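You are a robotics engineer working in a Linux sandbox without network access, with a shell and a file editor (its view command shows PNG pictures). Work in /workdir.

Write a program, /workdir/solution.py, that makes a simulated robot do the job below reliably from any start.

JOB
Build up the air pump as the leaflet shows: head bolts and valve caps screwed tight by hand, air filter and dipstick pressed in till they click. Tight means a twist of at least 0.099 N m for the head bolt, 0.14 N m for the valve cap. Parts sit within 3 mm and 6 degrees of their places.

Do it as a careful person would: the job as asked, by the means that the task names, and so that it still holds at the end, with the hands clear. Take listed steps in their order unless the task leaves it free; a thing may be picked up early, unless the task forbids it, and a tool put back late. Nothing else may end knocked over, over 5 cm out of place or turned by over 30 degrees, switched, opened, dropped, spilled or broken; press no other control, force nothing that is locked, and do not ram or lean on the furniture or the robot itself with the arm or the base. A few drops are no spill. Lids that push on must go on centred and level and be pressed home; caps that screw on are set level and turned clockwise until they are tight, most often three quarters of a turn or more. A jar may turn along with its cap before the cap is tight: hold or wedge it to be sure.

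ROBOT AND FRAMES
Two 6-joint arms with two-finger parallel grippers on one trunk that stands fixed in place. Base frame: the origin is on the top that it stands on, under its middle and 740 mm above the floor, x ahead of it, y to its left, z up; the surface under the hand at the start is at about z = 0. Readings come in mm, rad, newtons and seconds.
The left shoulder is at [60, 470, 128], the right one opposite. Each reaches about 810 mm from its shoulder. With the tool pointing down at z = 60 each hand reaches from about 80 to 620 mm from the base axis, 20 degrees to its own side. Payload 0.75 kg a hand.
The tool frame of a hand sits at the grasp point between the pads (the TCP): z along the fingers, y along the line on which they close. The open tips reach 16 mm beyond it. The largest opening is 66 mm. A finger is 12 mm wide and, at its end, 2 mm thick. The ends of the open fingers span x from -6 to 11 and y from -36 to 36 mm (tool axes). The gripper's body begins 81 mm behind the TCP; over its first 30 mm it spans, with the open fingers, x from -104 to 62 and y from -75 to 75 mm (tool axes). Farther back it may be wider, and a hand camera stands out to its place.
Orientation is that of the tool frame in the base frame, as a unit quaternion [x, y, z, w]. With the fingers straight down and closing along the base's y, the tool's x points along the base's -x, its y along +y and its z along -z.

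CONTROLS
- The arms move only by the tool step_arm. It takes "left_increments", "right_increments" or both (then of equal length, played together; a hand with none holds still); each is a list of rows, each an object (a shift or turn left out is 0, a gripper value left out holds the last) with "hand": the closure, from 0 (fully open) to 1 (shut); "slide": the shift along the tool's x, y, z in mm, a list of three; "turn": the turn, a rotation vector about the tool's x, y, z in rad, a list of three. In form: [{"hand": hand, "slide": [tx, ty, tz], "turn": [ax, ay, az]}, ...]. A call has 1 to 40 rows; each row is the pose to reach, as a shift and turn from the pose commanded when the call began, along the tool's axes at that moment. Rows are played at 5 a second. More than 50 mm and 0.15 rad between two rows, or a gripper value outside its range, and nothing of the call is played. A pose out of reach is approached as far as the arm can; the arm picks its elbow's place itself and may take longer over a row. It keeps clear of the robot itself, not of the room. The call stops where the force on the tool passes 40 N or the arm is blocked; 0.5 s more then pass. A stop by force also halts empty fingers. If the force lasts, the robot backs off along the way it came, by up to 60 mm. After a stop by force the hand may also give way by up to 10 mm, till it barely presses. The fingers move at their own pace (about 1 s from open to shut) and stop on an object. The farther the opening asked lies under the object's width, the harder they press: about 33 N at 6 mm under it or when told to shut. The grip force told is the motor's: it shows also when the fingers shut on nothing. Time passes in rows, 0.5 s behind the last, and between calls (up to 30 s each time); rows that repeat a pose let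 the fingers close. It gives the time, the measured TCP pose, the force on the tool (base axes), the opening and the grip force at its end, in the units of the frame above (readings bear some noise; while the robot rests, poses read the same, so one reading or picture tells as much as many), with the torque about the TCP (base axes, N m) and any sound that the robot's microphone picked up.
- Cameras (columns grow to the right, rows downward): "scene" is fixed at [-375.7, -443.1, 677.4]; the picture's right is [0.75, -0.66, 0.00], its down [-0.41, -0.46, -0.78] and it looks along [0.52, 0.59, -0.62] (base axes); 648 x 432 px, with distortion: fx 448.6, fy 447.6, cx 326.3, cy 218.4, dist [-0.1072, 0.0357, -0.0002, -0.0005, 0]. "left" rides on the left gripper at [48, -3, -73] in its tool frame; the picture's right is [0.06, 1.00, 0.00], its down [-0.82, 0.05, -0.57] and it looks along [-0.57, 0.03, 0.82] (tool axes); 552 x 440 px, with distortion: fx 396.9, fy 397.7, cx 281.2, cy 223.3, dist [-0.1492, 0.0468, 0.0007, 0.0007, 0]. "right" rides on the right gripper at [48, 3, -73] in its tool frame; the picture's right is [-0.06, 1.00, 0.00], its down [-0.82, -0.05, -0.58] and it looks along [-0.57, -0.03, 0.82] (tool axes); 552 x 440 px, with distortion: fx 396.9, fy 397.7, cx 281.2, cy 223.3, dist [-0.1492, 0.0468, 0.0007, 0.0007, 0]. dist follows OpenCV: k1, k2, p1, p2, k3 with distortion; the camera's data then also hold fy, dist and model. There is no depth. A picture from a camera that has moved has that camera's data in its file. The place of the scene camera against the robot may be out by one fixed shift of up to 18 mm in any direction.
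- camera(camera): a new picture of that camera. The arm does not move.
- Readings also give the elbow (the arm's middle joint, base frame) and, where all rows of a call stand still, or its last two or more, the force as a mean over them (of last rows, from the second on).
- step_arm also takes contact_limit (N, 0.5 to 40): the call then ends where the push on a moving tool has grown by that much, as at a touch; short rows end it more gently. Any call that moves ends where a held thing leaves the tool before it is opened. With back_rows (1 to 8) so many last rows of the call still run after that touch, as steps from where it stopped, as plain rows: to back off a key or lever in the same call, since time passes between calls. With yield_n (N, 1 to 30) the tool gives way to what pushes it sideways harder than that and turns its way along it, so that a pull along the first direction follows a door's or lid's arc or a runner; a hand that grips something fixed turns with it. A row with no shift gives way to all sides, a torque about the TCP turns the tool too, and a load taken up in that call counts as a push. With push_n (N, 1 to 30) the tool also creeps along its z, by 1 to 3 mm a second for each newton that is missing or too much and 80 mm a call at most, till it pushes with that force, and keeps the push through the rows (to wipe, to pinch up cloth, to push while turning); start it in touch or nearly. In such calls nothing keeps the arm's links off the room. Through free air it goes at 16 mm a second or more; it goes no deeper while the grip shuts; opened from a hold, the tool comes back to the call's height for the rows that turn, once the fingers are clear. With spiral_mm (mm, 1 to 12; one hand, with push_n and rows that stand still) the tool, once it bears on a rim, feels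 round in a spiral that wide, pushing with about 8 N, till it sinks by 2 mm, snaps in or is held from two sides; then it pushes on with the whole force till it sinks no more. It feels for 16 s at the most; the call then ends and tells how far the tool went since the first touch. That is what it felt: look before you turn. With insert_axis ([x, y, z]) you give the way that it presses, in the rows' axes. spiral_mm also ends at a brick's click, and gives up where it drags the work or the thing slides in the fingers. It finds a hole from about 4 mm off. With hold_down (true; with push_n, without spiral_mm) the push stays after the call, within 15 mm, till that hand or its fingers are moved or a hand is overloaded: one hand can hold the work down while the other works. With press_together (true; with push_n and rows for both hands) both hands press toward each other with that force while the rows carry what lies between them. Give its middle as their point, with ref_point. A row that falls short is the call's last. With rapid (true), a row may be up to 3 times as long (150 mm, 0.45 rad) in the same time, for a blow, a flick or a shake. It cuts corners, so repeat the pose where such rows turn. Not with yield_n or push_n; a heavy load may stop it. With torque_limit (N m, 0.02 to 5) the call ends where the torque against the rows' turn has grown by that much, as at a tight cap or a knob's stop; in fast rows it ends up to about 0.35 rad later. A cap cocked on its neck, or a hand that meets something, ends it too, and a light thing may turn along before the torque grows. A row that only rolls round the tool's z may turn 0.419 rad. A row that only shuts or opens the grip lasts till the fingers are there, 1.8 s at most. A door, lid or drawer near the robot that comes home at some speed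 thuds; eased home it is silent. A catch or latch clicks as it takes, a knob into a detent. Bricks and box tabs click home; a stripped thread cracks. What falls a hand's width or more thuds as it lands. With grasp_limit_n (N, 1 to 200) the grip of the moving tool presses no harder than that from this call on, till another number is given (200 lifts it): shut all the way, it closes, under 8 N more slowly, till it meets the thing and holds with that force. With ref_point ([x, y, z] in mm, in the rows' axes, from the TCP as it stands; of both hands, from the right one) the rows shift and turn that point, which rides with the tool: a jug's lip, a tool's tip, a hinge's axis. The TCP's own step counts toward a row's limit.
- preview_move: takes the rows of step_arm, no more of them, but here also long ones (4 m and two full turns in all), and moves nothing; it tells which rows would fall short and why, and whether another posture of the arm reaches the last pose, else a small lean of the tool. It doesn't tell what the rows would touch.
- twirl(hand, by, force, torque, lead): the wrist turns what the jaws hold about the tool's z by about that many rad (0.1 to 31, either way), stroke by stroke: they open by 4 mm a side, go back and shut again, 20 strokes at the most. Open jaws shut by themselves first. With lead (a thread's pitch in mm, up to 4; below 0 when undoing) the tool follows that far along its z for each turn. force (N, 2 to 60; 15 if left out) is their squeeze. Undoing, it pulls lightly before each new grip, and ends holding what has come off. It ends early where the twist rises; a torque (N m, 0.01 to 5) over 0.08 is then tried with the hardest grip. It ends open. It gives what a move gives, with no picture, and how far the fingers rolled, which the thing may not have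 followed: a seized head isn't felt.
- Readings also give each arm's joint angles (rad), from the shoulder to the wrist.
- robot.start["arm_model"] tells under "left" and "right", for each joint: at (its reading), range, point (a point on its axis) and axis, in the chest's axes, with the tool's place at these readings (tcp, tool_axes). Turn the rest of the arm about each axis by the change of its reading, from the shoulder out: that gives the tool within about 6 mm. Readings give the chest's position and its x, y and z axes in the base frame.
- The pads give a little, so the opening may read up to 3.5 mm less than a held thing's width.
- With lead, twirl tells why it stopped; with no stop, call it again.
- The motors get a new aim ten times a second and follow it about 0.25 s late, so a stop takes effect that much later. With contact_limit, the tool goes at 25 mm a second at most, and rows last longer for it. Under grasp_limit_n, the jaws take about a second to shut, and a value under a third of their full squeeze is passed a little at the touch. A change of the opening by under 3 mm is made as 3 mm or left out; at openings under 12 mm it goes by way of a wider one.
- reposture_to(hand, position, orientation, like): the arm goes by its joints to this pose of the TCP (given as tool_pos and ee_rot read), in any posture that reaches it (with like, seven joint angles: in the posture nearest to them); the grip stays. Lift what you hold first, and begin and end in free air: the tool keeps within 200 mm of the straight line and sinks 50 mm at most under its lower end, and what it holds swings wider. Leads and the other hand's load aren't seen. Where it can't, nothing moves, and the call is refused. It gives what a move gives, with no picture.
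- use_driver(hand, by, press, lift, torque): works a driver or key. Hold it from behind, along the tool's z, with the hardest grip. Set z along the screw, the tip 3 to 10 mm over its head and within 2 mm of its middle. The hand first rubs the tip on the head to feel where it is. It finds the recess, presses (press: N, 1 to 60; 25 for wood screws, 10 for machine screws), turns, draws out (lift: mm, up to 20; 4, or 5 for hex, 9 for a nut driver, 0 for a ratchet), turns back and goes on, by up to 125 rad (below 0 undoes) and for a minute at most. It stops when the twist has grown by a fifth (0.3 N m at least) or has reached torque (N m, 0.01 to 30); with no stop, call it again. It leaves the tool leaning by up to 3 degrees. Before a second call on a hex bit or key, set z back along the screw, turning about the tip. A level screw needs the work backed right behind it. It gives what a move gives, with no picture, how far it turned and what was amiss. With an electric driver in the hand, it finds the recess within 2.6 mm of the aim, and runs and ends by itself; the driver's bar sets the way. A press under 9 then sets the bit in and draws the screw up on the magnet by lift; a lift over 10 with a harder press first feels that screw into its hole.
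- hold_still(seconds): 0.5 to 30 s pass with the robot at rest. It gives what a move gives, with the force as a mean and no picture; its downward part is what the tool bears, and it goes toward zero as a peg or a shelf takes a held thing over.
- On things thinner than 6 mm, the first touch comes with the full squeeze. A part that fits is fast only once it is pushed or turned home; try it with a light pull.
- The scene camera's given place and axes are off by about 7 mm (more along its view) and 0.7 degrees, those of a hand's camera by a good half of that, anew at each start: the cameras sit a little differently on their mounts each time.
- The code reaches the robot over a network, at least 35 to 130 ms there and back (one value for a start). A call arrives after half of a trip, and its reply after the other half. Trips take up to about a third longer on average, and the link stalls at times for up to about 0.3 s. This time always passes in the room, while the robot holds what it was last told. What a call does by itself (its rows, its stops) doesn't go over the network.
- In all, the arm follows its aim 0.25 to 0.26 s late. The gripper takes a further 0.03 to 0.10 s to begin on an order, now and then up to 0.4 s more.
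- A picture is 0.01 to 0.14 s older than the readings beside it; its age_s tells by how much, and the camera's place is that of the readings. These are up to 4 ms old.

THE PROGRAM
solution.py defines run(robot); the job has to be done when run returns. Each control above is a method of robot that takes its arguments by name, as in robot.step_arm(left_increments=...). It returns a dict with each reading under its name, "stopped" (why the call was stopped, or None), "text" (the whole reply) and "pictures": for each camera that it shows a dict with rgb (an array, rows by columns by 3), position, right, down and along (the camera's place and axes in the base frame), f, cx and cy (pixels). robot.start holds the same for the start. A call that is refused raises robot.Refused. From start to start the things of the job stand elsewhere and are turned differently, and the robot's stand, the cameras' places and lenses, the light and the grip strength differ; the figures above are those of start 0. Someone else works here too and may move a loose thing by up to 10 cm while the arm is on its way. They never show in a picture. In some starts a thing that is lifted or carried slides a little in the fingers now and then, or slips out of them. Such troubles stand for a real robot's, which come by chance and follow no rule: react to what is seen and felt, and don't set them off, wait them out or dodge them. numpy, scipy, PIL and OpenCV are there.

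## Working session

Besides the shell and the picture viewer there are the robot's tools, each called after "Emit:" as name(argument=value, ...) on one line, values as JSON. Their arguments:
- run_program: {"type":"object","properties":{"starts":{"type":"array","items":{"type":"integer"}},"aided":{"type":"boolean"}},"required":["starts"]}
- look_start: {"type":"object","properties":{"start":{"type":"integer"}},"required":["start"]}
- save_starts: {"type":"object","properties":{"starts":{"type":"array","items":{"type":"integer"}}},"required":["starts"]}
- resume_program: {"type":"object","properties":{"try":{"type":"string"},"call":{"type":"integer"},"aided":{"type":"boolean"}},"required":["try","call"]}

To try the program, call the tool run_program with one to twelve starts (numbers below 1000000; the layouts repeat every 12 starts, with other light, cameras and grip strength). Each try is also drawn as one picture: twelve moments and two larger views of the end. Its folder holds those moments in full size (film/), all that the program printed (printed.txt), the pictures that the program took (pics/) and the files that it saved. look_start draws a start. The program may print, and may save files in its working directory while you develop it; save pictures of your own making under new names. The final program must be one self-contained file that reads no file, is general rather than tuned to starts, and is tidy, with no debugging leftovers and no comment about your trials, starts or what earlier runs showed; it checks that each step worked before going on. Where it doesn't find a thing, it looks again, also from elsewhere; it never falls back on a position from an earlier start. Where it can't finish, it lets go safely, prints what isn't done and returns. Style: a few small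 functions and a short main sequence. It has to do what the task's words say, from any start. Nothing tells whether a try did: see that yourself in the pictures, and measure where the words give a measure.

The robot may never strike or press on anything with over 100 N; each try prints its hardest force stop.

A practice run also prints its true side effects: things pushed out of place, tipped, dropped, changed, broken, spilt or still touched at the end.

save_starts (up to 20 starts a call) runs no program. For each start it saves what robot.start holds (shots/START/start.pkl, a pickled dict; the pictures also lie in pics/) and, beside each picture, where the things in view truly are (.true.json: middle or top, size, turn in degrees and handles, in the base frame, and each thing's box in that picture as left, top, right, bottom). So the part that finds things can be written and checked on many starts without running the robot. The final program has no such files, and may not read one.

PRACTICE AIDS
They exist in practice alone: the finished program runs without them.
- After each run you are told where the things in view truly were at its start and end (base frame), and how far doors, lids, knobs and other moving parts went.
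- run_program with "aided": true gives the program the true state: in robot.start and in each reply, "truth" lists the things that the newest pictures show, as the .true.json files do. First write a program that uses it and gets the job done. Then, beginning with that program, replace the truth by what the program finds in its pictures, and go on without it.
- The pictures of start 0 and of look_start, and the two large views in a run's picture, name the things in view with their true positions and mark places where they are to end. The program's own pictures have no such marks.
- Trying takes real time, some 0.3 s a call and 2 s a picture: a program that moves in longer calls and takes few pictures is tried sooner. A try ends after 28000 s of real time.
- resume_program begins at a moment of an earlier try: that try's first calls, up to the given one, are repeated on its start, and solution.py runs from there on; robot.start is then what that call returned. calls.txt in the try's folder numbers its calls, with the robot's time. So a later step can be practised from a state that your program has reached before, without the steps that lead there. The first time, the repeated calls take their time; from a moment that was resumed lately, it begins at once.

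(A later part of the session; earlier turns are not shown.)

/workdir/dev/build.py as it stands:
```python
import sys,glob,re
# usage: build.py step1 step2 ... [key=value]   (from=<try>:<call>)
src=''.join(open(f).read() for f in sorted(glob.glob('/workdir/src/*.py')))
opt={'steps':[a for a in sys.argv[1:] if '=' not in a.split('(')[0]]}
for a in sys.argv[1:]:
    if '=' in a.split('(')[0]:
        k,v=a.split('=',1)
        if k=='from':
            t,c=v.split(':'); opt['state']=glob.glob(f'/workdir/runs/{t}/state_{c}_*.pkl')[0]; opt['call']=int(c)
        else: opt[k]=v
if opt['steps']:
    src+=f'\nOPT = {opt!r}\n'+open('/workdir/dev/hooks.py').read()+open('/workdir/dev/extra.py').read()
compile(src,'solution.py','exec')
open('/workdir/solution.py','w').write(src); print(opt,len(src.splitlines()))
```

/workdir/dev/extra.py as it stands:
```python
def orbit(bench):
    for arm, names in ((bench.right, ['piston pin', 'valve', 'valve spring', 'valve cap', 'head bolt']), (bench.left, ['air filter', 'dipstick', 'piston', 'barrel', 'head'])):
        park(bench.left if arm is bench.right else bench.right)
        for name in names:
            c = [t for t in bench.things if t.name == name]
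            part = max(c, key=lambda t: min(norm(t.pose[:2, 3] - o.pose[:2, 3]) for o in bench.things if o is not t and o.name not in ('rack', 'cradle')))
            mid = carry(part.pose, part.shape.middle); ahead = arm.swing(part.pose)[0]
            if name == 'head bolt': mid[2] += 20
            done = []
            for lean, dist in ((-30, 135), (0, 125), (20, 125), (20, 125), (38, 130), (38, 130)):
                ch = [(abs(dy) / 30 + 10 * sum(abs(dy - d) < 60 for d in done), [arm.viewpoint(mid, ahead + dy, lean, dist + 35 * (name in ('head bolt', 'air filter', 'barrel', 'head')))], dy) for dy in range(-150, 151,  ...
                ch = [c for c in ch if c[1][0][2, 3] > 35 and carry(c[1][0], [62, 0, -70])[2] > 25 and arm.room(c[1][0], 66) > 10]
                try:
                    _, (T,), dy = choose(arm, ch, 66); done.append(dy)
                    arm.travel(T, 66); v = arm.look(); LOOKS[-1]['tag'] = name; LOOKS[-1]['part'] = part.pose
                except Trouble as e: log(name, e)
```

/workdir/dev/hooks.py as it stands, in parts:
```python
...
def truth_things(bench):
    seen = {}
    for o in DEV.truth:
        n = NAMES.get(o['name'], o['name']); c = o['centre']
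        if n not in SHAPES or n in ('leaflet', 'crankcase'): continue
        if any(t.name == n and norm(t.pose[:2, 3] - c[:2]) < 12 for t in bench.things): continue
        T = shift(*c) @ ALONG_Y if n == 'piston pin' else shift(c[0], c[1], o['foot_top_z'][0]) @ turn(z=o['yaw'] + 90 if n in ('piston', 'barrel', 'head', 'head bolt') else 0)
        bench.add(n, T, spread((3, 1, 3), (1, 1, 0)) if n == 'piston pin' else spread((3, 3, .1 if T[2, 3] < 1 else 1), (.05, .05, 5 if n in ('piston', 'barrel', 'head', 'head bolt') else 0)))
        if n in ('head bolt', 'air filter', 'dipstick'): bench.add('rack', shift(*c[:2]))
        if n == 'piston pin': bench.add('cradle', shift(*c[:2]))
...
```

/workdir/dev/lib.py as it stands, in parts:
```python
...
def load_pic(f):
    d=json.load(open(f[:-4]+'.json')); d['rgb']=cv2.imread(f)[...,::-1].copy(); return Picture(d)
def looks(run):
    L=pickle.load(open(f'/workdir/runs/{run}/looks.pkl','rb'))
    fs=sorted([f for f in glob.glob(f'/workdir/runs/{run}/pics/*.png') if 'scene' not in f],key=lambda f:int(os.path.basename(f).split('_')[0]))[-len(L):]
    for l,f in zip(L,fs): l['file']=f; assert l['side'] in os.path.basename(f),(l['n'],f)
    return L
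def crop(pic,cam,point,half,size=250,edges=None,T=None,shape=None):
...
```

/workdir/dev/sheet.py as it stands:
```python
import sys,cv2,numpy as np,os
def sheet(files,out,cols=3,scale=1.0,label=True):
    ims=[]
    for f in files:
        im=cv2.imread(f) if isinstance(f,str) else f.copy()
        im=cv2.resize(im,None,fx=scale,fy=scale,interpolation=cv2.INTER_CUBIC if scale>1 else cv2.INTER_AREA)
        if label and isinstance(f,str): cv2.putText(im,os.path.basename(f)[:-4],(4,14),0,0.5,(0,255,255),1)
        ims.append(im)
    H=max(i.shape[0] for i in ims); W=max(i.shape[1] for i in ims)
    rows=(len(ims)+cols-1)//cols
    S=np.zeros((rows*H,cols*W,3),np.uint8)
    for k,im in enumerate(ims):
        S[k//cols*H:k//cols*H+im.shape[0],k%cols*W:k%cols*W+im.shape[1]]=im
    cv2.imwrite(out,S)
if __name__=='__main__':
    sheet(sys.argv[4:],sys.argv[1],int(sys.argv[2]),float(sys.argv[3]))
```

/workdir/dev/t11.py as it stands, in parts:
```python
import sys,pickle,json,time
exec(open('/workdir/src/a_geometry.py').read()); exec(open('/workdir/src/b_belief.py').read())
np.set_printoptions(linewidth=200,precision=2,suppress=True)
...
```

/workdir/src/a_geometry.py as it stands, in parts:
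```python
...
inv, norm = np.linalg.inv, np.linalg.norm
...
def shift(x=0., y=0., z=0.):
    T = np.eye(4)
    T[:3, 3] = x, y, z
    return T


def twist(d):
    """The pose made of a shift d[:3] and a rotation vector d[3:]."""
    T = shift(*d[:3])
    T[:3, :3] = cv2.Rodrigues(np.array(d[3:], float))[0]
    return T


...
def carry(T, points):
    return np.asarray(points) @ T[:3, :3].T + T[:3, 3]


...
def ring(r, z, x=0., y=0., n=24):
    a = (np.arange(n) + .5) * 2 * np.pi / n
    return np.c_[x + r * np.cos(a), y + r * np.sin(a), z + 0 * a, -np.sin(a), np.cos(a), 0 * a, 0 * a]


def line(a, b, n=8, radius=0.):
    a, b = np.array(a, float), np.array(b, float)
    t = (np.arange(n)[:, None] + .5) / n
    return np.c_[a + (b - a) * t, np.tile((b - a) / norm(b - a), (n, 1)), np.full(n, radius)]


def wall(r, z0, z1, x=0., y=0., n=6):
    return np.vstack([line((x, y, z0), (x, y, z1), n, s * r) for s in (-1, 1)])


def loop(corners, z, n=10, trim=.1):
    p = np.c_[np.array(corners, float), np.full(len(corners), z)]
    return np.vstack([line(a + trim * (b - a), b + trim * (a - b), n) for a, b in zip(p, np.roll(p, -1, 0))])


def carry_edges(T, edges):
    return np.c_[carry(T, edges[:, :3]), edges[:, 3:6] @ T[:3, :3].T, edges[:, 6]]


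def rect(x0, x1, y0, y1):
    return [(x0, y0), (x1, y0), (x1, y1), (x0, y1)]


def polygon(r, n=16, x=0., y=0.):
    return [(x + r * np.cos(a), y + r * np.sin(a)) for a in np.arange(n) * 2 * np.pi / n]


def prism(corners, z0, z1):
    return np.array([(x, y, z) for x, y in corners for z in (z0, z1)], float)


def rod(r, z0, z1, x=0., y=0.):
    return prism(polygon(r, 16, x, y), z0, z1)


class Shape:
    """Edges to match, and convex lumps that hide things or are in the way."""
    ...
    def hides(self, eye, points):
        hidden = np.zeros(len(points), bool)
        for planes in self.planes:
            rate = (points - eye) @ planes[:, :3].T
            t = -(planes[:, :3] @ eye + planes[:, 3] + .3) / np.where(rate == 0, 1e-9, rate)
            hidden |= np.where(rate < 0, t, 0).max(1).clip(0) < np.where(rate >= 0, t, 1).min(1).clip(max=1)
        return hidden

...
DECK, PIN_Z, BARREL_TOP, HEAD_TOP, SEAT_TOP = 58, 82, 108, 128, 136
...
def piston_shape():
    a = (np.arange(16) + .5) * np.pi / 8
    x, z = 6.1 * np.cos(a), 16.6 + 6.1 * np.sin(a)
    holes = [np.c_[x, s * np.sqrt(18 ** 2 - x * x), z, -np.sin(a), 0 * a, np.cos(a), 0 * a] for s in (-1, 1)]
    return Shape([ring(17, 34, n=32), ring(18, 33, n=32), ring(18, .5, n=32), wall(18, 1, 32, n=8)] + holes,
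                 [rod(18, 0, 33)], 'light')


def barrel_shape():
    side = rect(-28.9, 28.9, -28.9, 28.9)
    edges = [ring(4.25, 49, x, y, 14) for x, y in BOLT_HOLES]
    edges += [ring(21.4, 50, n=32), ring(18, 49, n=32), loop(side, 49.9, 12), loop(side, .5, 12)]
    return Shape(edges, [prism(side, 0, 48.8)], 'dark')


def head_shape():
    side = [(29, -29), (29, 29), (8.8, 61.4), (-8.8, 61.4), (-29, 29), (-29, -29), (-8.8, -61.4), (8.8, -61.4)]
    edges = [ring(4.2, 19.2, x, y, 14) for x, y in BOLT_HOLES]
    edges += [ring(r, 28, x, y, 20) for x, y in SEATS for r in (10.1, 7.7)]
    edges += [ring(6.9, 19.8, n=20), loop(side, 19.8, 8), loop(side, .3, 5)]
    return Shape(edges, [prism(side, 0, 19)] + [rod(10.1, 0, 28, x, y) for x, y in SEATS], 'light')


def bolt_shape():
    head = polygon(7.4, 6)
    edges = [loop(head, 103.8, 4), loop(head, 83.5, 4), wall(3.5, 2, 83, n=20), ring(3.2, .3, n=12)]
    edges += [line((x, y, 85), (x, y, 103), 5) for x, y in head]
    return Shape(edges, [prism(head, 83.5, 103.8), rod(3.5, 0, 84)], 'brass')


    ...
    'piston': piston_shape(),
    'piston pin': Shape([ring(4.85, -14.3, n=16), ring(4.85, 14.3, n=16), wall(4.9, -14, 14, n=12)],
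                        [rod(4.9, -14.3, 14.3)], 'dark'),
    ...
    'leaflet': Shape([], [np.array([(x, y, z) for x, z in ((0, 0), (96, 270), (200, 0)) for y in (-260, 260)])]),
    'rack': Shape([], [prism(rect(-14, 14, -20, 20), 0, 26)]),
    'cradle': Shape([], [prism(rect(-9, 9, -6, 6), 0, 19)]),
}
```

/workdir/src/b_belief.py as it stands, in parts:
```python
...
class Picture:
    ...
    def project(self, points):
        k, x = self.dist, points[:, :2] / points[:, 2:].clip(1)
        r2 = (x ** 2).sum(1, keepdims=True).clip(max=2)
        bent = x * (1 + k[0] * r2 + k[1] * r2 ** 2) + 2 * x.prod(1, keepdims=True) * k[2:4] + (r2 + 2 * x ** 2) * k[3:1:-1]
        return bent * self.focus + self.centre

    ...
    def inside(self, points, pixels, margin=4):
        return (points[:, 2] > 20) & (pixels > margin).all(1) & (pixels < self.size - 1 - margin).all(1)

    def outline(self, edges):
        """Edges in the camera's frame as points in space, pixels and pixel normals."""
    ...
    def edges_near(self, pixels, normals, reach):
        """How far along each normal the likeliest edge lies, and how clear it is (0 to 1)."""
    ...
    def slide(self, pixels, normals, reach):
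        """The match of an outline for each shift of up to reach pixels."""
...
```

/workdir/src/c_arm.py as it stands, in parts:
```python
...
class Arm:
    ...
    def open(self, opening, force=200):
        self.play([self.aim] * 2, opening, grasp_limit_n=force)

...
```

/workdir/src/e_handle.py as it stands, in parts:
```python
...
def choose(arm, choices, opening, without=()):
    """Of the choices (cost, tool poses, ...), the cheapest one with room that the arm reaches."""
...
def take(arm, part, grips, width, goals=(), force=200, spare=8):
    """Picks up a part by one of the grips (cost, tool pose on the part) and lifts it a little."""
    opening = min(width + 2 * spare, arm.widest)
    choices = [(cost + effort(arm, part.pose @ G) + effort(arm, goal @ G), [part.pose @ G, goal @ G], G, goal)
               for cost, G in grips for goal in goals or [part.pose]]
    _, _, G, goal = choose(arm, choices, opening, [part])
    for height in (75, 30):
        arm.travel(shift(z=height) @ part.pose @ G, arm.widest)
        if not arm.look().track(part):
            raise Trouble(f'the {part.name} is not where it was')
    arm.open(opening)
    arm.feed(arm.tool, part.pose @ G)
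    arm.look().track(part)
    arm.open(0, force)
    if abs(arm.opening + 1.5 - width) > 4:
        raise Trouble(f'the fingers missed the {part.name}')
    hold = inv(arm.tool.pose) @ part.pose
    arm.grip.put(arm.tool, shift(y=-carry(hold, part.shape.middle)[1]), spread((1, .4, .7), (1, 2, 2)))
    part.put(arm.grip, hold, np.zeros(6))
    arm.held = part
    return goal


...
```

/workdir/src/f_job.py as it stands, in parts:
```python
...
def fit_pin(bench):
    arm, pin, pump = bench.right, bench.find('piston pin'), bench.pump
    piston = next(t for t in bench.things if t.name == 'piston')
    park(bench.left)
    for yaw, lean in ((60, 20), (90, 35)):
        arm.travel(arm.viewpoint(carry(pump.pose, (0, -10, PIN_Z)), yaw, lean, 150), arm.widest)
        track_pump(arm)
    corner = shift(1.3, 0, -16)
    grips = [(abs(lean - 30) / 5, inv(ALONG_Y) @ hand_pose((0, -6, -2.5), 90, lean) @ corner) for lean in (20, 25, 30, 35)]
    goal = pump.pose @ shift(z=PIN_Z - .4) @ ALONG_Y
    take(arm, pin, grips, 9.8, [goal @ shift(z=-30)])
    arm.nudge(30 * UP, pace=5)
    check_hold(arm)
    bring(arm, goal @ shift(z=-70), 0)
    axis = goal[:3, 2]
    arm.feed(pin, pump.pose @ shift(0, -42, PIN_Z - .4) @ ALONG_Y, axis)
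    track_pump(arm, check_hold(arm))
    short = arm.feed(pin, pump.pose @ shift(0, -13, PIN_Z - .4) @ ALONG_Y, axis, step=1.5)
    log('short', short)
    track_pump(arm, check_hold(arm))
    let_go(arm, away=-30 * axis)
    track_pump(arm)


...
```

View /workdir/v/s.png

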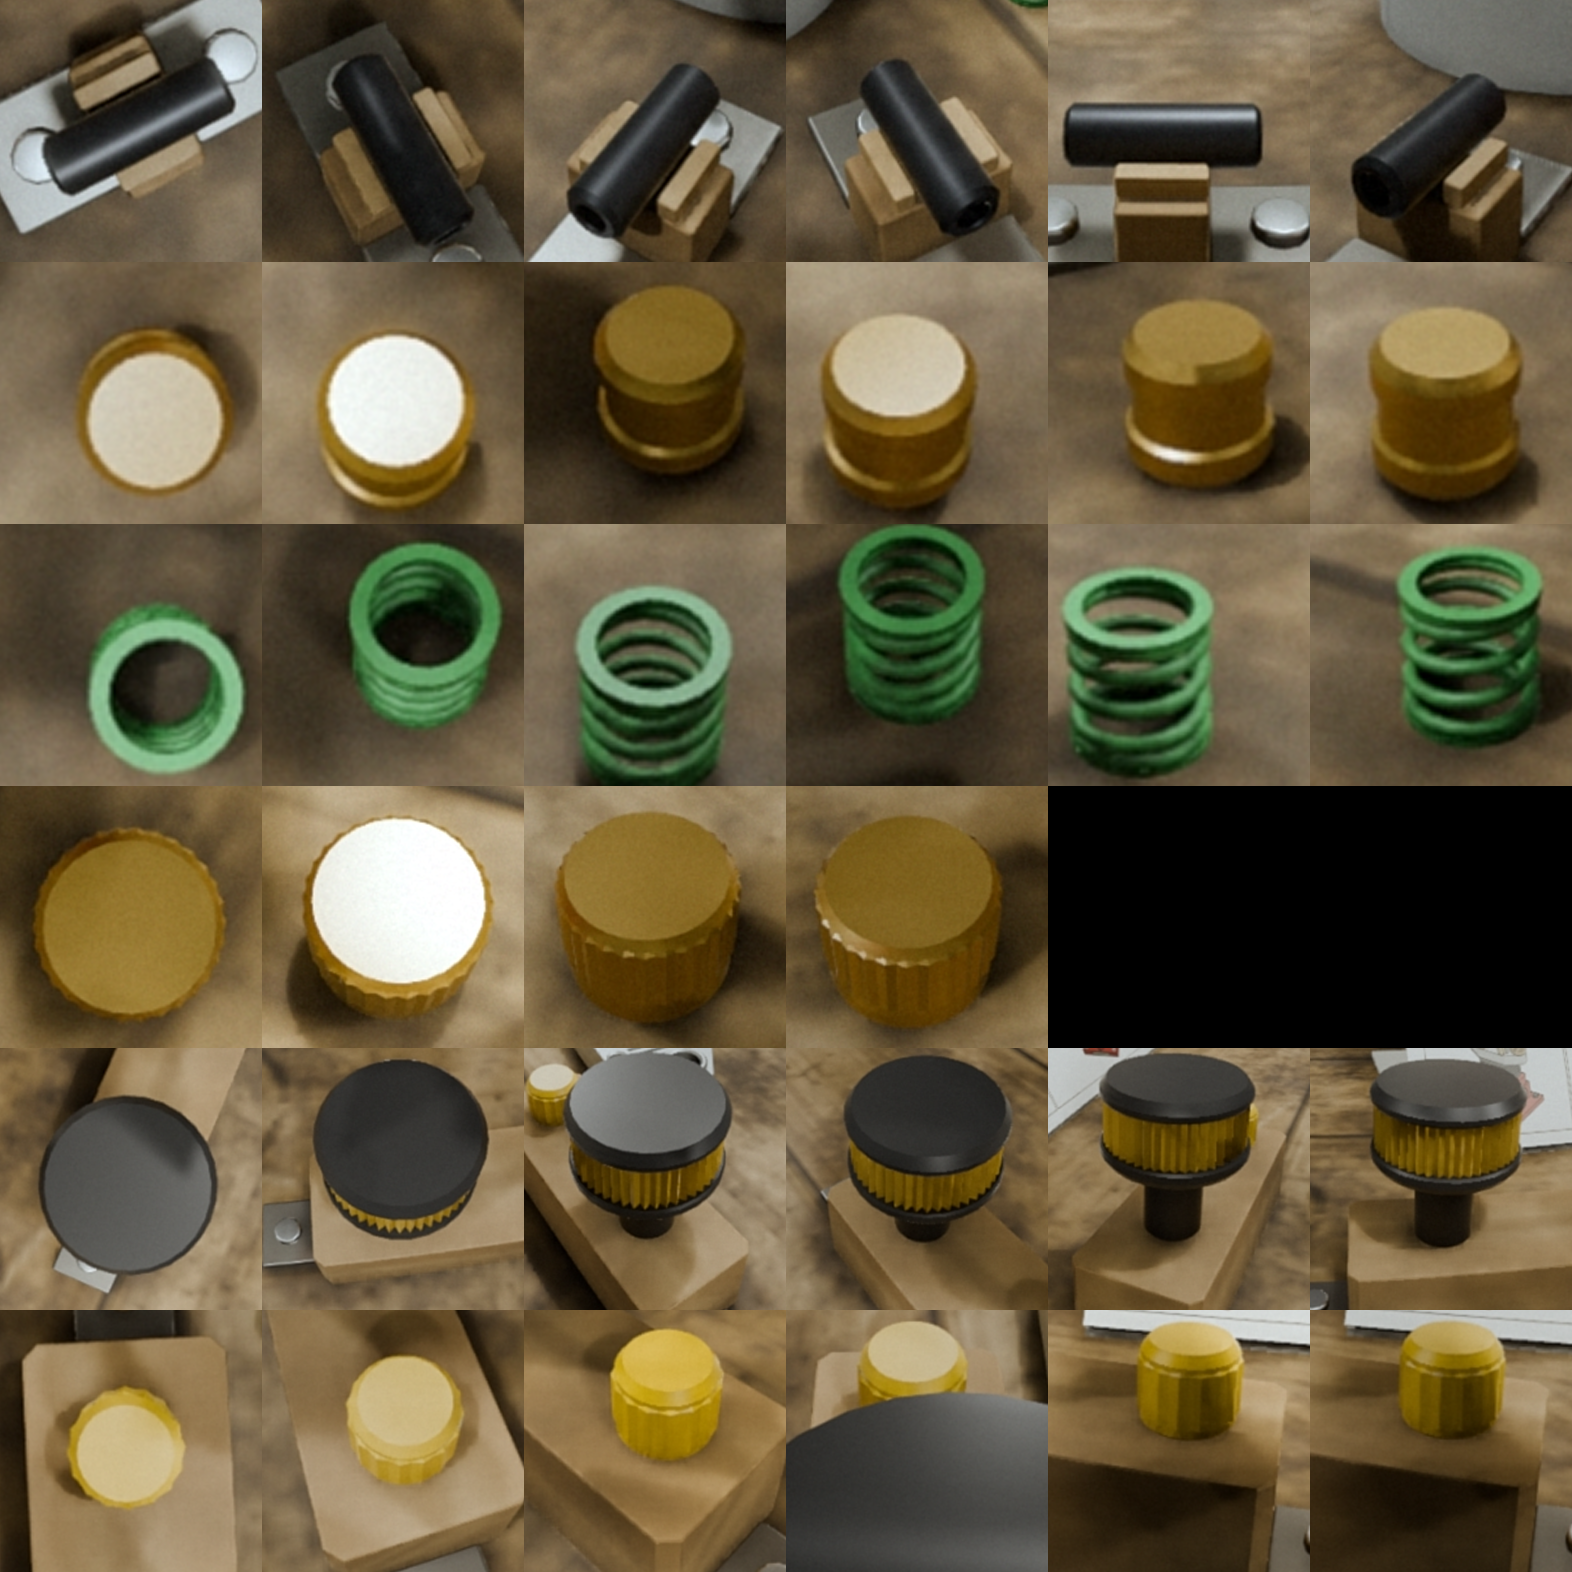

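```bash
cd /workdir; cat > dev/tune.py <<'E'
exec(open('/workdir/dev/lib.py').read())
from scipy.optimize import least_squares
def hexa(r,z0,z1,zt,rs,zb):
    h=polygon(r,6); return [loop(h,z1,4),loop(h,z0,4),wall(rs,28,z0-4,n=12)]+[line((x,y,z0+1),(x,y,z1-1),5) for x,y in h],[prism(h,z0,z1-.5),rod(rs,0,z0)]
def holes(r,z0,R):
    a=(np.arange(16)+.5)*np.pi/8; x,z=r*np.cos(a),z0+r*np.sin(a)
    return [np.c_[x,s*np.sqrt(R**2-x*x),z,-np.sin(a),0*a,np.cos(a),0*a] for s in(-1,1)]
M={
'piston pin':(dict(r=5,h=14.2,re=4.2,he=15),lambda r,h,re,he:([ring(re,-he,n=16),ring(re,he,n=16),ring(r,h),ring(r,-h),wall(r,-14,14,n=12)],[rod(r,-h,h)])),
'valve':(dict(rt=6.1,r=7.3,z1=12.6,z2=1.2,rw=6.5,z3=3),lambda rt,r,z1,z2,rw,z3:([ring(rt,14),ring(r,z1),ring(r,z2),wall(rw,5,9,n=3)],[rod(r,11,z1),rod(rw,1,13),rod(r,z2,2.5)])),
'valve spring':(dict(r=7.1,ri=5.2,rw=7.1,zb=.3),lambda r,ri,rw,zb:([ring(r,15),ring(ri,15),ring(r,zb),wall(rw,0,14)],[rod(r,0,14.5)])),
'valve cap':(dict(rt=12.9,r=14.3,z1=20.5,zb=.3),lambda rt,r,z1,zb:([ring(rt,22,n=32),ring(r,z1,n=32),ring(r,zb,n=32),wall(r,1,19,n=8)],[rod(r,0,z1)])),
'air filter':(dict(rt=20.2,r=22,z1=58,z2=55,rp=20.5,z3=41,z4=38,rs=8.5),lambda rt,r,z1,z2,rp,z3,z4,rs:([ring(rt,60,n=32),ring(r,z1,n=32),ring(r,z2,n=32),ring(rp,z3,n=32),ring(r,z4,n=32),wall(rs,14,30)],[rod(r,z2,z1),rod(rp-.3,z3,z2),rod(r,z4,z3-.3),rod(rs,0,z4)])),
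'dipstick':(dict(rt=7.6,r=9.4,z1=39,zb=27),lambda rt,r,z1,zb:([ring(rt,43),ring(r,z1),ring(r,zb),wall(r,28,38)],[rod(r,zb,z1),rod(8.5,z1,42)])),
'head bolt':(dict(r=7.45,z0=83.5,z1=103.8,rs=3.5),lambda r,z0,z1,rs:hexa(r,z0,z1,0,rs,0)),
'piston':(dict(rt=17,r=18,z1=33,zb=.5,rh=6.1,zh=16.6,g1=28.6,g2=25.6),lambda rt,r,z1,zb,rh,zh,g1,g2:([ring(rt,34,n=32),ring(r,z1,n=32),ring(r,zb,n=32),wall(r,1,32,n=8)]+holes(rh,zh,r),[rod(r,0,z1)])),
}
L=looks('012_start0'); ims=[]
for name in sys.argv[1:]:
    p0,mk=M[name]; V=[l for l in L if l.get('tag')==name]; pics=[load_pic(l['file']) for l in V]; T0=V[0]['part']; n=len(p0)
    x=np.r_[list(p0.values()),np.zeros(6),np.zeros(3*len(V))]; x0=x.copy()
    pose=lambda x:T0@twist(x[n:n+6]*[1,1,1,.01,.01,.01]); cam=lambda x,i:shift(*x[n+6+3*i:n+9+3*i])@V[i]['cam']
    for reach in (12,10,8,6,4,3,2,2,2):
        e,lu=mk(*x[:n]); S=Shape(e,lu); obs=[]
        for i,pic in enumerate(pics):
            R=inv(cam(x,i))@pose(x); pts,px,nr=pic.outline(carry_edges(R,S.edges)); ok=~S.hides(inv(R)[:3,3],carry(inv(R),pts))&pic.inside(pts,px)
            off,cl=pic.edges_near(px[ok],nr[ok],reach); obs.append((ok,px[ok]+off[:,None]*nr[ok],nr[ok],cl))
        def res(x):
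            E=np.vstack(mk(*x[:n])[0]); r=[]
            for i,(pic,(ok,g,nr,cl)) in enumerate(zip(pics,obs)):
                r.append(((pic.outline(carry_edges(inv(cam(x,i))@pose(x),E[ok]))[1]-g)*nr).sum(1)*np.sqrt(cl)/max(1,reach/3))
            return np.r_[np.concatenate(r),(x-x0)[:n]*(.5 if reach<5 else 10),x[n:n+6]*[.1,.1,.1,.3,.3,.1],x[n+6:]*.6]
        x=least_squares(res,x,loss='cauchy',f_scale=.7,max_nfev=8).x
    print(name,{k:round(float(v),2) for k,v in zip(p0,x)},x[n:n+6],np.abs(x[n+6:]).max().round(2))
    e,lu=mk(*x[:n]); S=Shape(e,lu)
    r=[crop(pic,cam(x,i),carry(pose(x),S.middle+[0,0,30*(name=='head bolt')]),min(S.radius*1.05,35),260,T=pose(x),shape=S) for i,pic in enumerate(pics)][1::2]; ims+=r+[np.zeros_like(r[0])]*(3-len(r))
sheet(ims,'/workdir/v/s.png',6)
E
python dev/tune.py 'piston pin' valve 'valve spring' 'valve cap' 'air filter' dipstick 'head bolt' piston
```

```text
piston pin {'r': 4.87, 'h': 14.31, 're': 3.94, 'he': 15.07} [ 0.06  0.56 -2.19 -0.41 -0.39 -0.01] 0.82
valve {'rt': 6.34, 'r': 6.35, 'z1': 14.0, 'z2': -0.2, 'rw': 7.02, 'z3': 3.0} [ 1.62 -1.45  0.16  0.58  0.67  0.04] 1.62
valve spring {'r': 6.89, 'ri': 6.84, 'rw': 7.12, 'zb': 1.05} [ 3.49 -1.9  -3.46 -3.69 -2.41  0.09] 22.17
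valve cap {'rt': 13.51, 'r': 15.1, 'z1': 19.89, 'zb': 1.87} [ 0.12  0.82 -0.14 -0.24  0.16  2.21] 1.41
air filter {'rt': 21.92, 'r': 21.97, 'z1': 59.97, 'z2': 58.24, 'rp': 20.85, 'z3': 43.83, 'z4': 40.33, 'rs': 8.55} [ 3.47 -2.11 -1.38 -1.21 -3.44 -0.3 ] 2.05
dipstick {'rt': 8.13, 'r': 10.09, 'z1': 39.41, 'zb': 27.43} [ 0.83 -1.42  0.8  -0.16  0.02 -0.  ] 11.7
head bolt {'r': 7.55, 'z0': 83.37, 'z1': 103.93, 'rs': 3.51} [ 1.46  0.5   0.21  0.13 -0.63  1.44] 1.73
piston {'rt': 16.8, 'r': 18.0, 'z1': 32.35, 'zb': 0.69, 'rh': 6.34, 'zh': 16.86, 'g1': 28.6, 'g2': 25.6} [-0.25  0.71  0.2  -0.19  0.39 -1.78] 0.57
```

View /workdir/v/s.png

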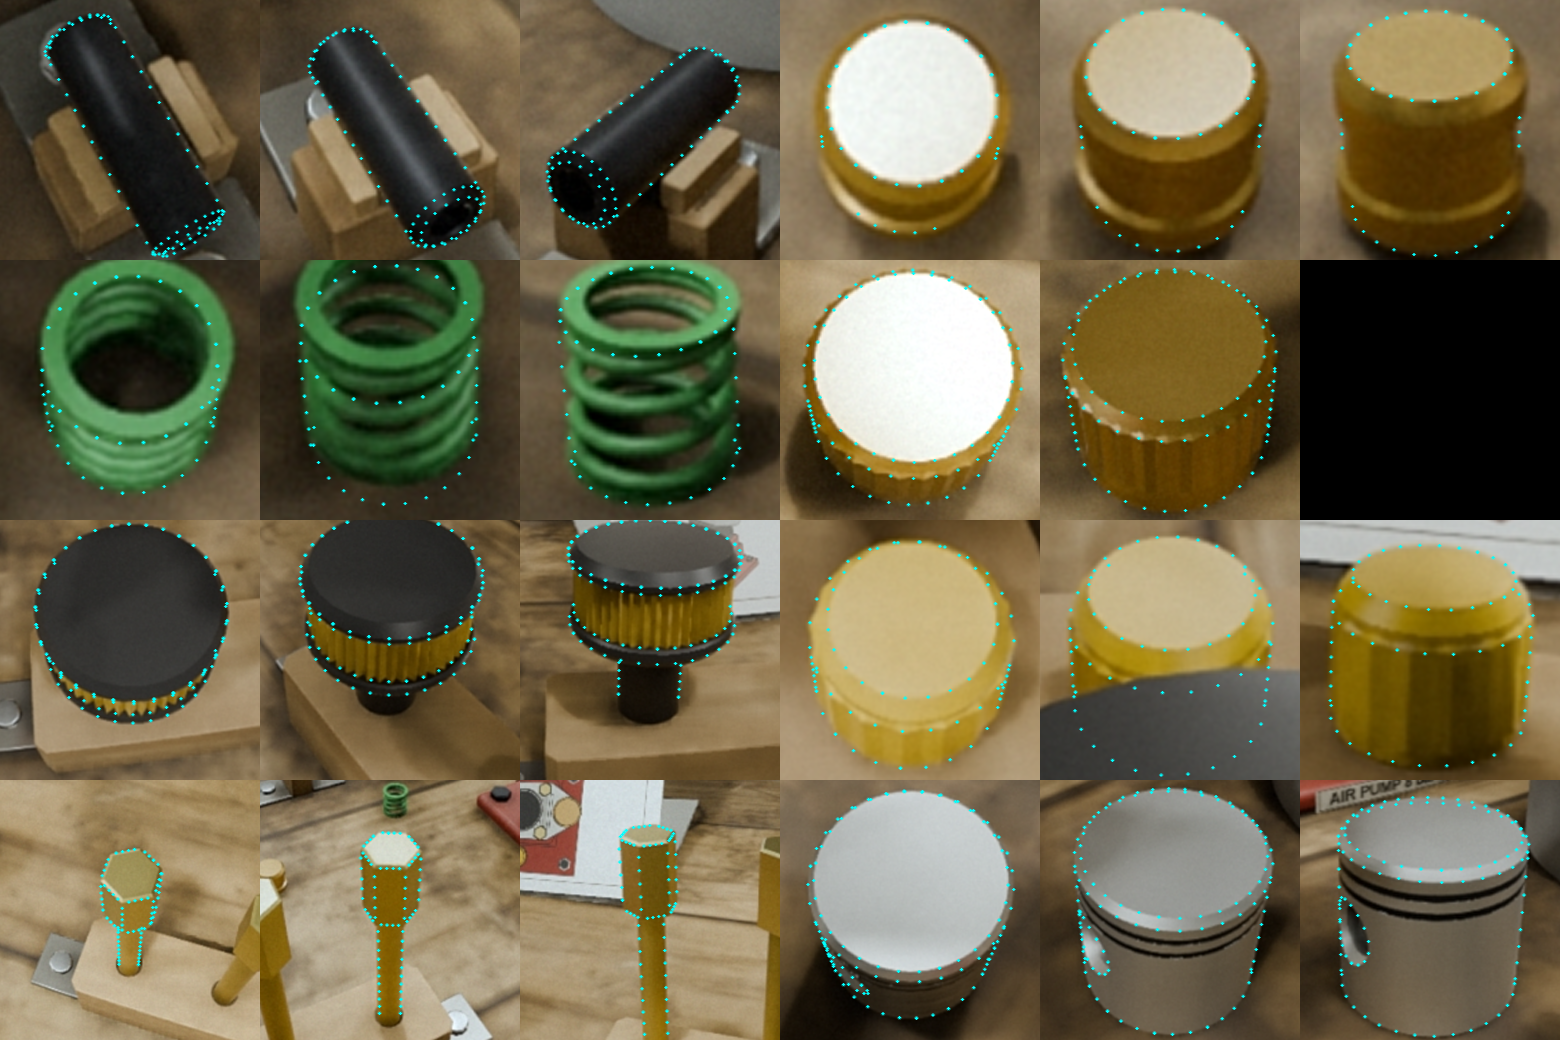

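```bash
cd /workdir; python - <<'E'
s=open('dev/tune.py').read()
s=s.replace("    for reach in (12,10,8,6,4,3,2,2,2):","""    S=Shape(*mk(*x[:n])); G=[]
    for i,pic in enumerate(pics):
        R=inv(cam(x,i))@pose(x); pts,px,nr=pic.outline(carry_edges(R,S.edges)); ok=~S.hides(inv(R)[:3,3],carry(inv(R),pts))&pic.inside(pts,px)
        sc=pic.slide(px[ok],nr[ok],22); d=np.array(np.unravel_index(sc.argmax(),sc.shape))[::-1]-22; G.append(pic.project(carry(R,[S.middle]))[0]+d)
    def r0(y):
        z=x.copy(); z[n:n+3]=y[:3]; z[n+6:]=y[3:]
        return np.r_[np.concatenate([pic.project(carry(inv(cam(z,i))@pose(z),[S.middle]))[0]-G[i] for i,pic in enumerate(pics)]),y[3:]*1.]
    y=least_squares(r0,np.zeros(3+3*len(V)),loss='soft_l1').x; x[n:n+3]=y[:3]; x[n+6:]=y[3:]
    for reach in (5,3,2,2,1.5,1.5,1.5):""")
s=s.replace("x[n:n+6]*[.1,.1,.1,.3,.3,.1],x[n+6:]*.6]","x[n:n+6]*[.1,.1,.1,3,3,.1],x[n+6:]*1.]")
s=s.replace("dict(rt=6.1,r=7.3,z1=12.6,z2=1.2,rw=6.5,z3=3),lambda rt,r,z1,z2,rw,z3:([ring(rt,14),ring(r,z1),ring(r,z2),wall(rw,5,9,n=3)],[rod(r,11,z1),rod(rw,1,13),rod(r,z2,2.5)])","dict(rt=6.3,r=7.4,z1=12.4,rb=6.4,rw=6.9,z3=2.5),lambda rt,r,z1,rb,rw,z3:([ring(rt,14),ring(r,z1),ring(rb,0),ring(r,z3),wall(rw,5,9,n=3)],[rod(r,11.5,z1),rod(rw,1,13),rod(r,1.6,z3)])")
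s=s.replace("dict(rt=20.2,r=22,z1=58,z2=55,rp=20.5,z3=41,z4=38,rs=8.5)","dict(rt=20.2,r=22,z1=58,z2=56.7,rp=20.8,z3=42.4,z4=39,rs=8.5)")
s=s.replace("dict(rt=7.6,r=9.4,z1=39,zb=27)","dict(rt=7.9,r=9.6,z1=39.4,zb=27.4)")
s=s.replace("V=[l for l in L if l.get('tag')==name];","V=[l for l in L if l.get('tag')==name]; V=V[:3]+V[4:] if name=='dipstick' else V;")
open('dev/tune.py','w').write(s)
E
python dev/tune.py valve 'valve spring' 'valve cap' 'air filter' dipstick 'piston pin'
```

```text
valve {'rt': 6.69, 'r': 7.92, 'z1': 12.52, 'rb': 7.52, 'rw': 7.48, 'z3': 3.29} [ 1.1  -1.53 -4.09  0.08 -0.03 -0.02] 5.66
valve spring {'r': 7.29, 'ri': 5.43, 'rw': 7.15, 'zb': 0.22} [ 3.55 -2.07 -0.22 -0.03 -0.09  0.  ] 0.72
valve cap {'rt': 13.49, 'r': 15.12, 'z1': 20.02, 'zb': 2.06} [-0.41  0.95  0.05 -0.07  0.47 -0.35] 1.31
air filter {'rt': 19.91, 'r': 21.87, 'z1': 57.06, 'z2': 55.69, 'rp': 20.68, 'z3': 41.41, 'z4': 38.2, 'rs': 8.65} [ 1.45 -1.76  0.79 -0.24 -0.02  0.02] 1.02
dipstick {'rt': 8.15, 'r': 10.13, 'z1': 39.42, 'zb': 27.74} [ 1.11 -1.35  0.56  0.02 -0.22  2.65] 0.51
piston pin {'r': 4.87, 'h': 14.21, 're': 3.96, 'he': 15.02} [ 0.07  0.52 -2.3  -0.05 -0.16 -0.01] 0.98
```

View /workdir/v/s.png

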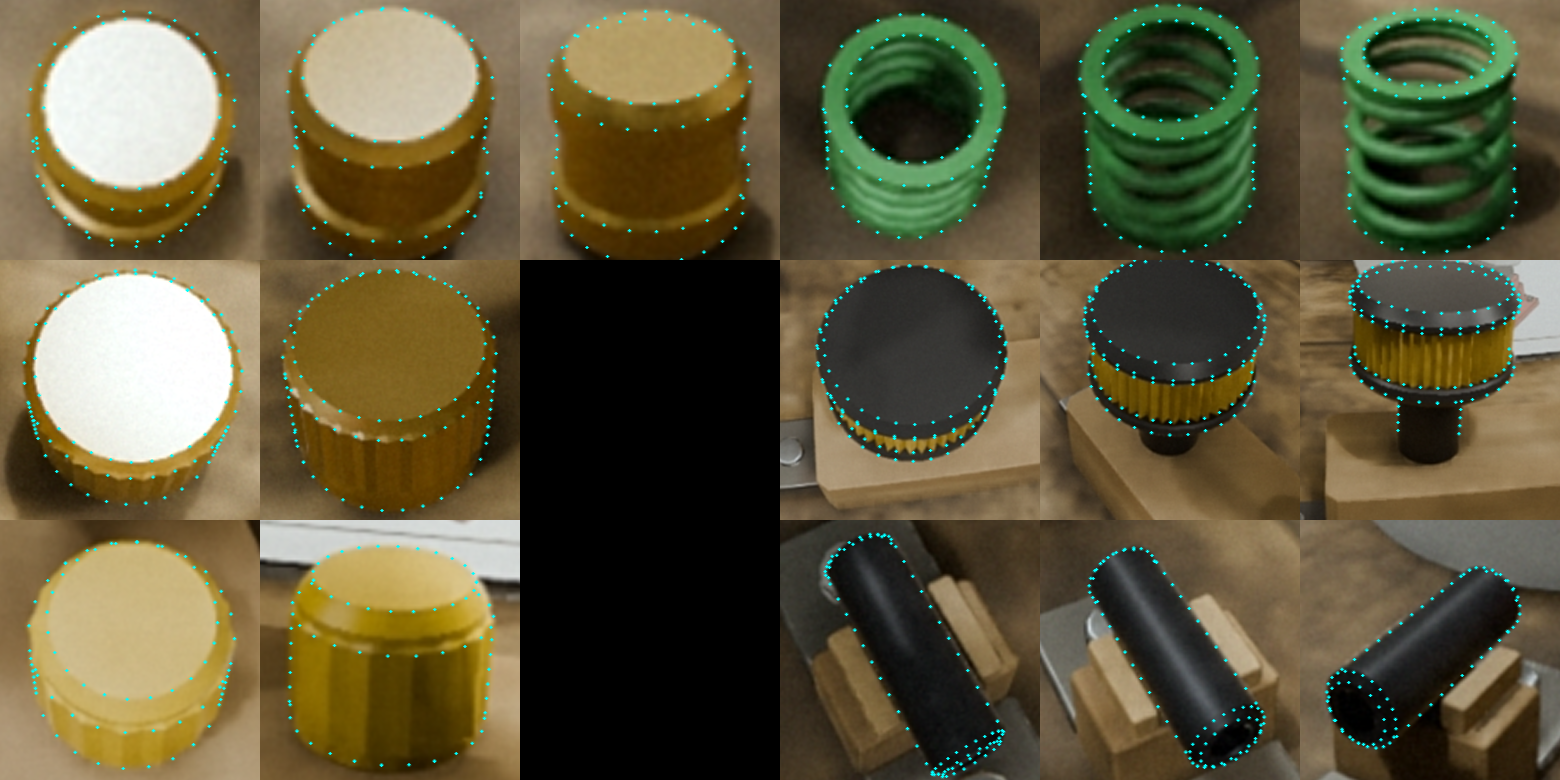

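```bash
cd /workdir; python - <<'E'
s=open('src/a_geometry.py').read()
a=s.index("    'piston pin': Shape("); b=s.index("    'mast':")
s=s[:a]+'''    'piston pin': Shape([ring(4, z, n=12) for z in (-15, 15)] + [ring(4.87, z, n=16) for z in (-14.2, 14.2)]
                        + [wall(4.87, -14, 14, n=14)], [rod(4.87, -14.3, 14.3)], 'dark'),
    'barrel': barrel_shape(),
    'head': head_shape(),
    'head bolt': bolt_shape(),
    'valve': Shape([ring(6.35, 14, n=28), ring(7.5, 12.5), ring(7.5, 1.3), wall(7.05, 5, 9, n=3)],
                   [rod(7.5, 11.5, 12.5), rod(7.05, 1, 13), rod(7.5, 1.3, 3)], 'brass'),
    'valve spring': Shape([ring(7.25, 15), ring(5.4, 15), ring(7.25, .2), wall(7.1, 0, 14)], [rod(7.25, 0, 14.5)], 'green'),
    'valve cap': Shape([ring(13.5, 22, n=32), ring(15, 20, n=32), ring(15, 2, n=32), wall(15, 2, 19, n=8)],
                       [rod(15, 2, 20)], 'brass'),
    'air filter': Shape([ring(r, z, n=32) for r, z in ((19.9, 60), (21.9, 57.1), (21.9, 55.7), (20.7, 41.4), (21.9, 38.2))]
                        + [wall(8.6, 16, 32)],
                        [rod(21.9, 55.7, 57.1), rod(20.4, 41, 59), rod(21.9, 38.2, 41), rod(8.6, 0, 38)], 'dark'),
    'dipstick': Shape([ring(8.15, 43), ring(10.1, 39.4), ring(10.1, 27.7), wall(10.1, 28, 38)],
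                      [rod(10.1, 27.7, 39.4), rod(8.5, 39, 42), rod(2, 0, 28)], 'brass'),
'''+s[b:]
s=s.replace("x, z = 6.1 * np.cos(a), 16.6 + 6.1 * np.sin(a)","x, z = 6.3 * np.cos(a), 16.9 + 6.3 * np.sin(a)")
s=s.replace("ring(17, 34, n=32), ring(18, 33, n=32), ring(18, .5, n=32)","ring(16.8, 34, n=32), ring(18, 32.4, n=32), ring(18, .7, n=32)").replace("[rod(18, 0, 33)]","[rod(18, .7, 32.4)]")
s=s.replace("head = polygon(7.4, 6)","head = polygon(7.5, 6)").replace("103.8","103.9")
s=s.replace("'cradle': Shape([], [prism(rect(-9, 9, -6, 6), 0, 19)]),","'cradle': Shape([], [prism(rect(-12, 12, -7, 7), 0, 15.5), prism(rect(-9, 9, -7, 7), 0, 18.5)]),")
s=s.replace("prism(rect(-14, 14, -20, 20), 0, 26)","prism(rect(-16, 16, -22, 22), 0, 28)")
open('src/a_geometry.py','w').write(s)
s=open('src/f_job.py').read()
s=s.replace("(0, -6, -2.5), 90, lean","(0, -8.5, -2.5), 90, lean").replace("PIN_Z - .4","PIN_Z").replace("16.6","16.9").replace("shift(0, -13, PIN_Z)","shift(0, -10.5, PIN_Z)")
s=s.replace("abs(lean - 30) / 5","abs(lean - 30) / 2")
open('src/f_job.py','w').write(s)
s=open('src/e_handle.py').read()
s=s.replace("    _, _, G, goal = choose(arm, choices, opening, [part])","    _, _, G, goal = choose(arm, choices, opening, [part] + [t for t in arm.bench.things if t.name == 'cradle'])")
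s=s.replace("for height in (75, 30):","for height in (55, 25):")
open('src/e_handle.py','w').write(s)
E
echo > dev/extra.py
python dev/build.py fit_pin push_pin "stack(bench,'barrel',DECK,46,(0,90,180,270))" "stack(bench,'head',BARREL_TOP,19,(90,270))" from=008_start0:104
```

```text
{'steps': ['fit_pin', 'push_pin', "stack(bench,'barrel',DECK,46,(0,90,180,270))", "stack(bench,'head',BARREL_TOP,19,(90,270))"], 'state': '/workdir/runs/008_start0/state_104_fit_piston.pkl', 'call': 104} 1026
```

Emit:
resume_program(try="008_start0", call=104)

```text
start 0: the program ran to its end; ended at 409 s after 215 calls; force stops 0; side effects: none; picture: runs/013_start0/film.png
truly, at the start (base frame, mm): piston middle [0.0, 104.0, 17.0], turned -96.0 degrees; piston pin middle [25.0, -100.0, 21.0], turned 1.0 degrees; cylinder barrel middle [24.0, 270.0, 28.0], turned -77.0 degrees; cylinder head middle [148.0, 226.0, 14.0], turned -98.0 degrees; brass valve middle [27.0, -173.0, 7.0], turned -67.0 degrees; valve spring middle [75.0, -56.0, 8.0], turned -68.0 degrees; brass valve middle [103.0, -141.0, 7.0], turned -115.0 degrees; valve spring middle [48.0, -248.0, 8.0], turned -115.0 degrees; head bolt middle [210.0, -131.0, 57.0], turned -90.0 degrees; head bolt middle [210.0, -167.0, 57.0], turned -90.0 degrees; head bolt middle [210.0, -203.0, 57.0], turned -90.0 degrees; head bolt middle [210.0, -239.0, 57.0], turned -90.0 degrees; valve cap middle [244.0, -33.0, 11.0], turned -55.0 degrees; valve cap middle [120.0, -198.0, 11.0], turned -68.0 degrees; air filter middle [220.0, 336.0, 50.0], turned -90.0 degrees; dipstick middle [220.0, 274.0, 26.0], turned -90.0 degrees
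truly, at the end (base frame, mm): cylinder barrel middle [155.0, 50.0, 86.0], turned -90.0 degrees; cylinder head middle [155.0, 49.0, 122.0], turned -90.0 degrees; brass valve middle [27.0, -173.0, 7.0], turned -67.0 degrees; valve spring middle [75.0, -56.0, 8.0], turned -68.0 degrees; brass valve middle [103.0, -141.0, 7.0], turned -115.0 degrees; valve spring middle [48.0, -248.0, 8.0], turned -115.0 degrees; head bolt middle [210.0, -131.0, 57.0], turned -90.0 degrees; head bolt middle [210.0, -167.0, 57.0], turned -90.0 degrees; head bolt middle [210.0, -203.0, 57.0], turned -90.0 degrees; head bolt middle [210.0, -239.0, 57.0], turned -90.0 degrees; valve cap middle [244.0, -33.0, 11.0], turned -55.0 degrees; valve cap middle [120.0, -198.0, 11.0], turned -68.0 degrees; air filter middle [220.0, 336.0, 50.0], turned -90.0 degrees; dipstick middle [220.0, 274.0, 26.0], turned -90.0 degrees; crankcase middle [147.0, 50.0, 46.0], turned -90.0 degrees; leaflet middle [430.0, 133.0, 133.0], turned -85.0 degrees
checkpoint fit_pin 176
checkpoint push_pin 207
checkpoint stack 267
checkpoint stack 319
```

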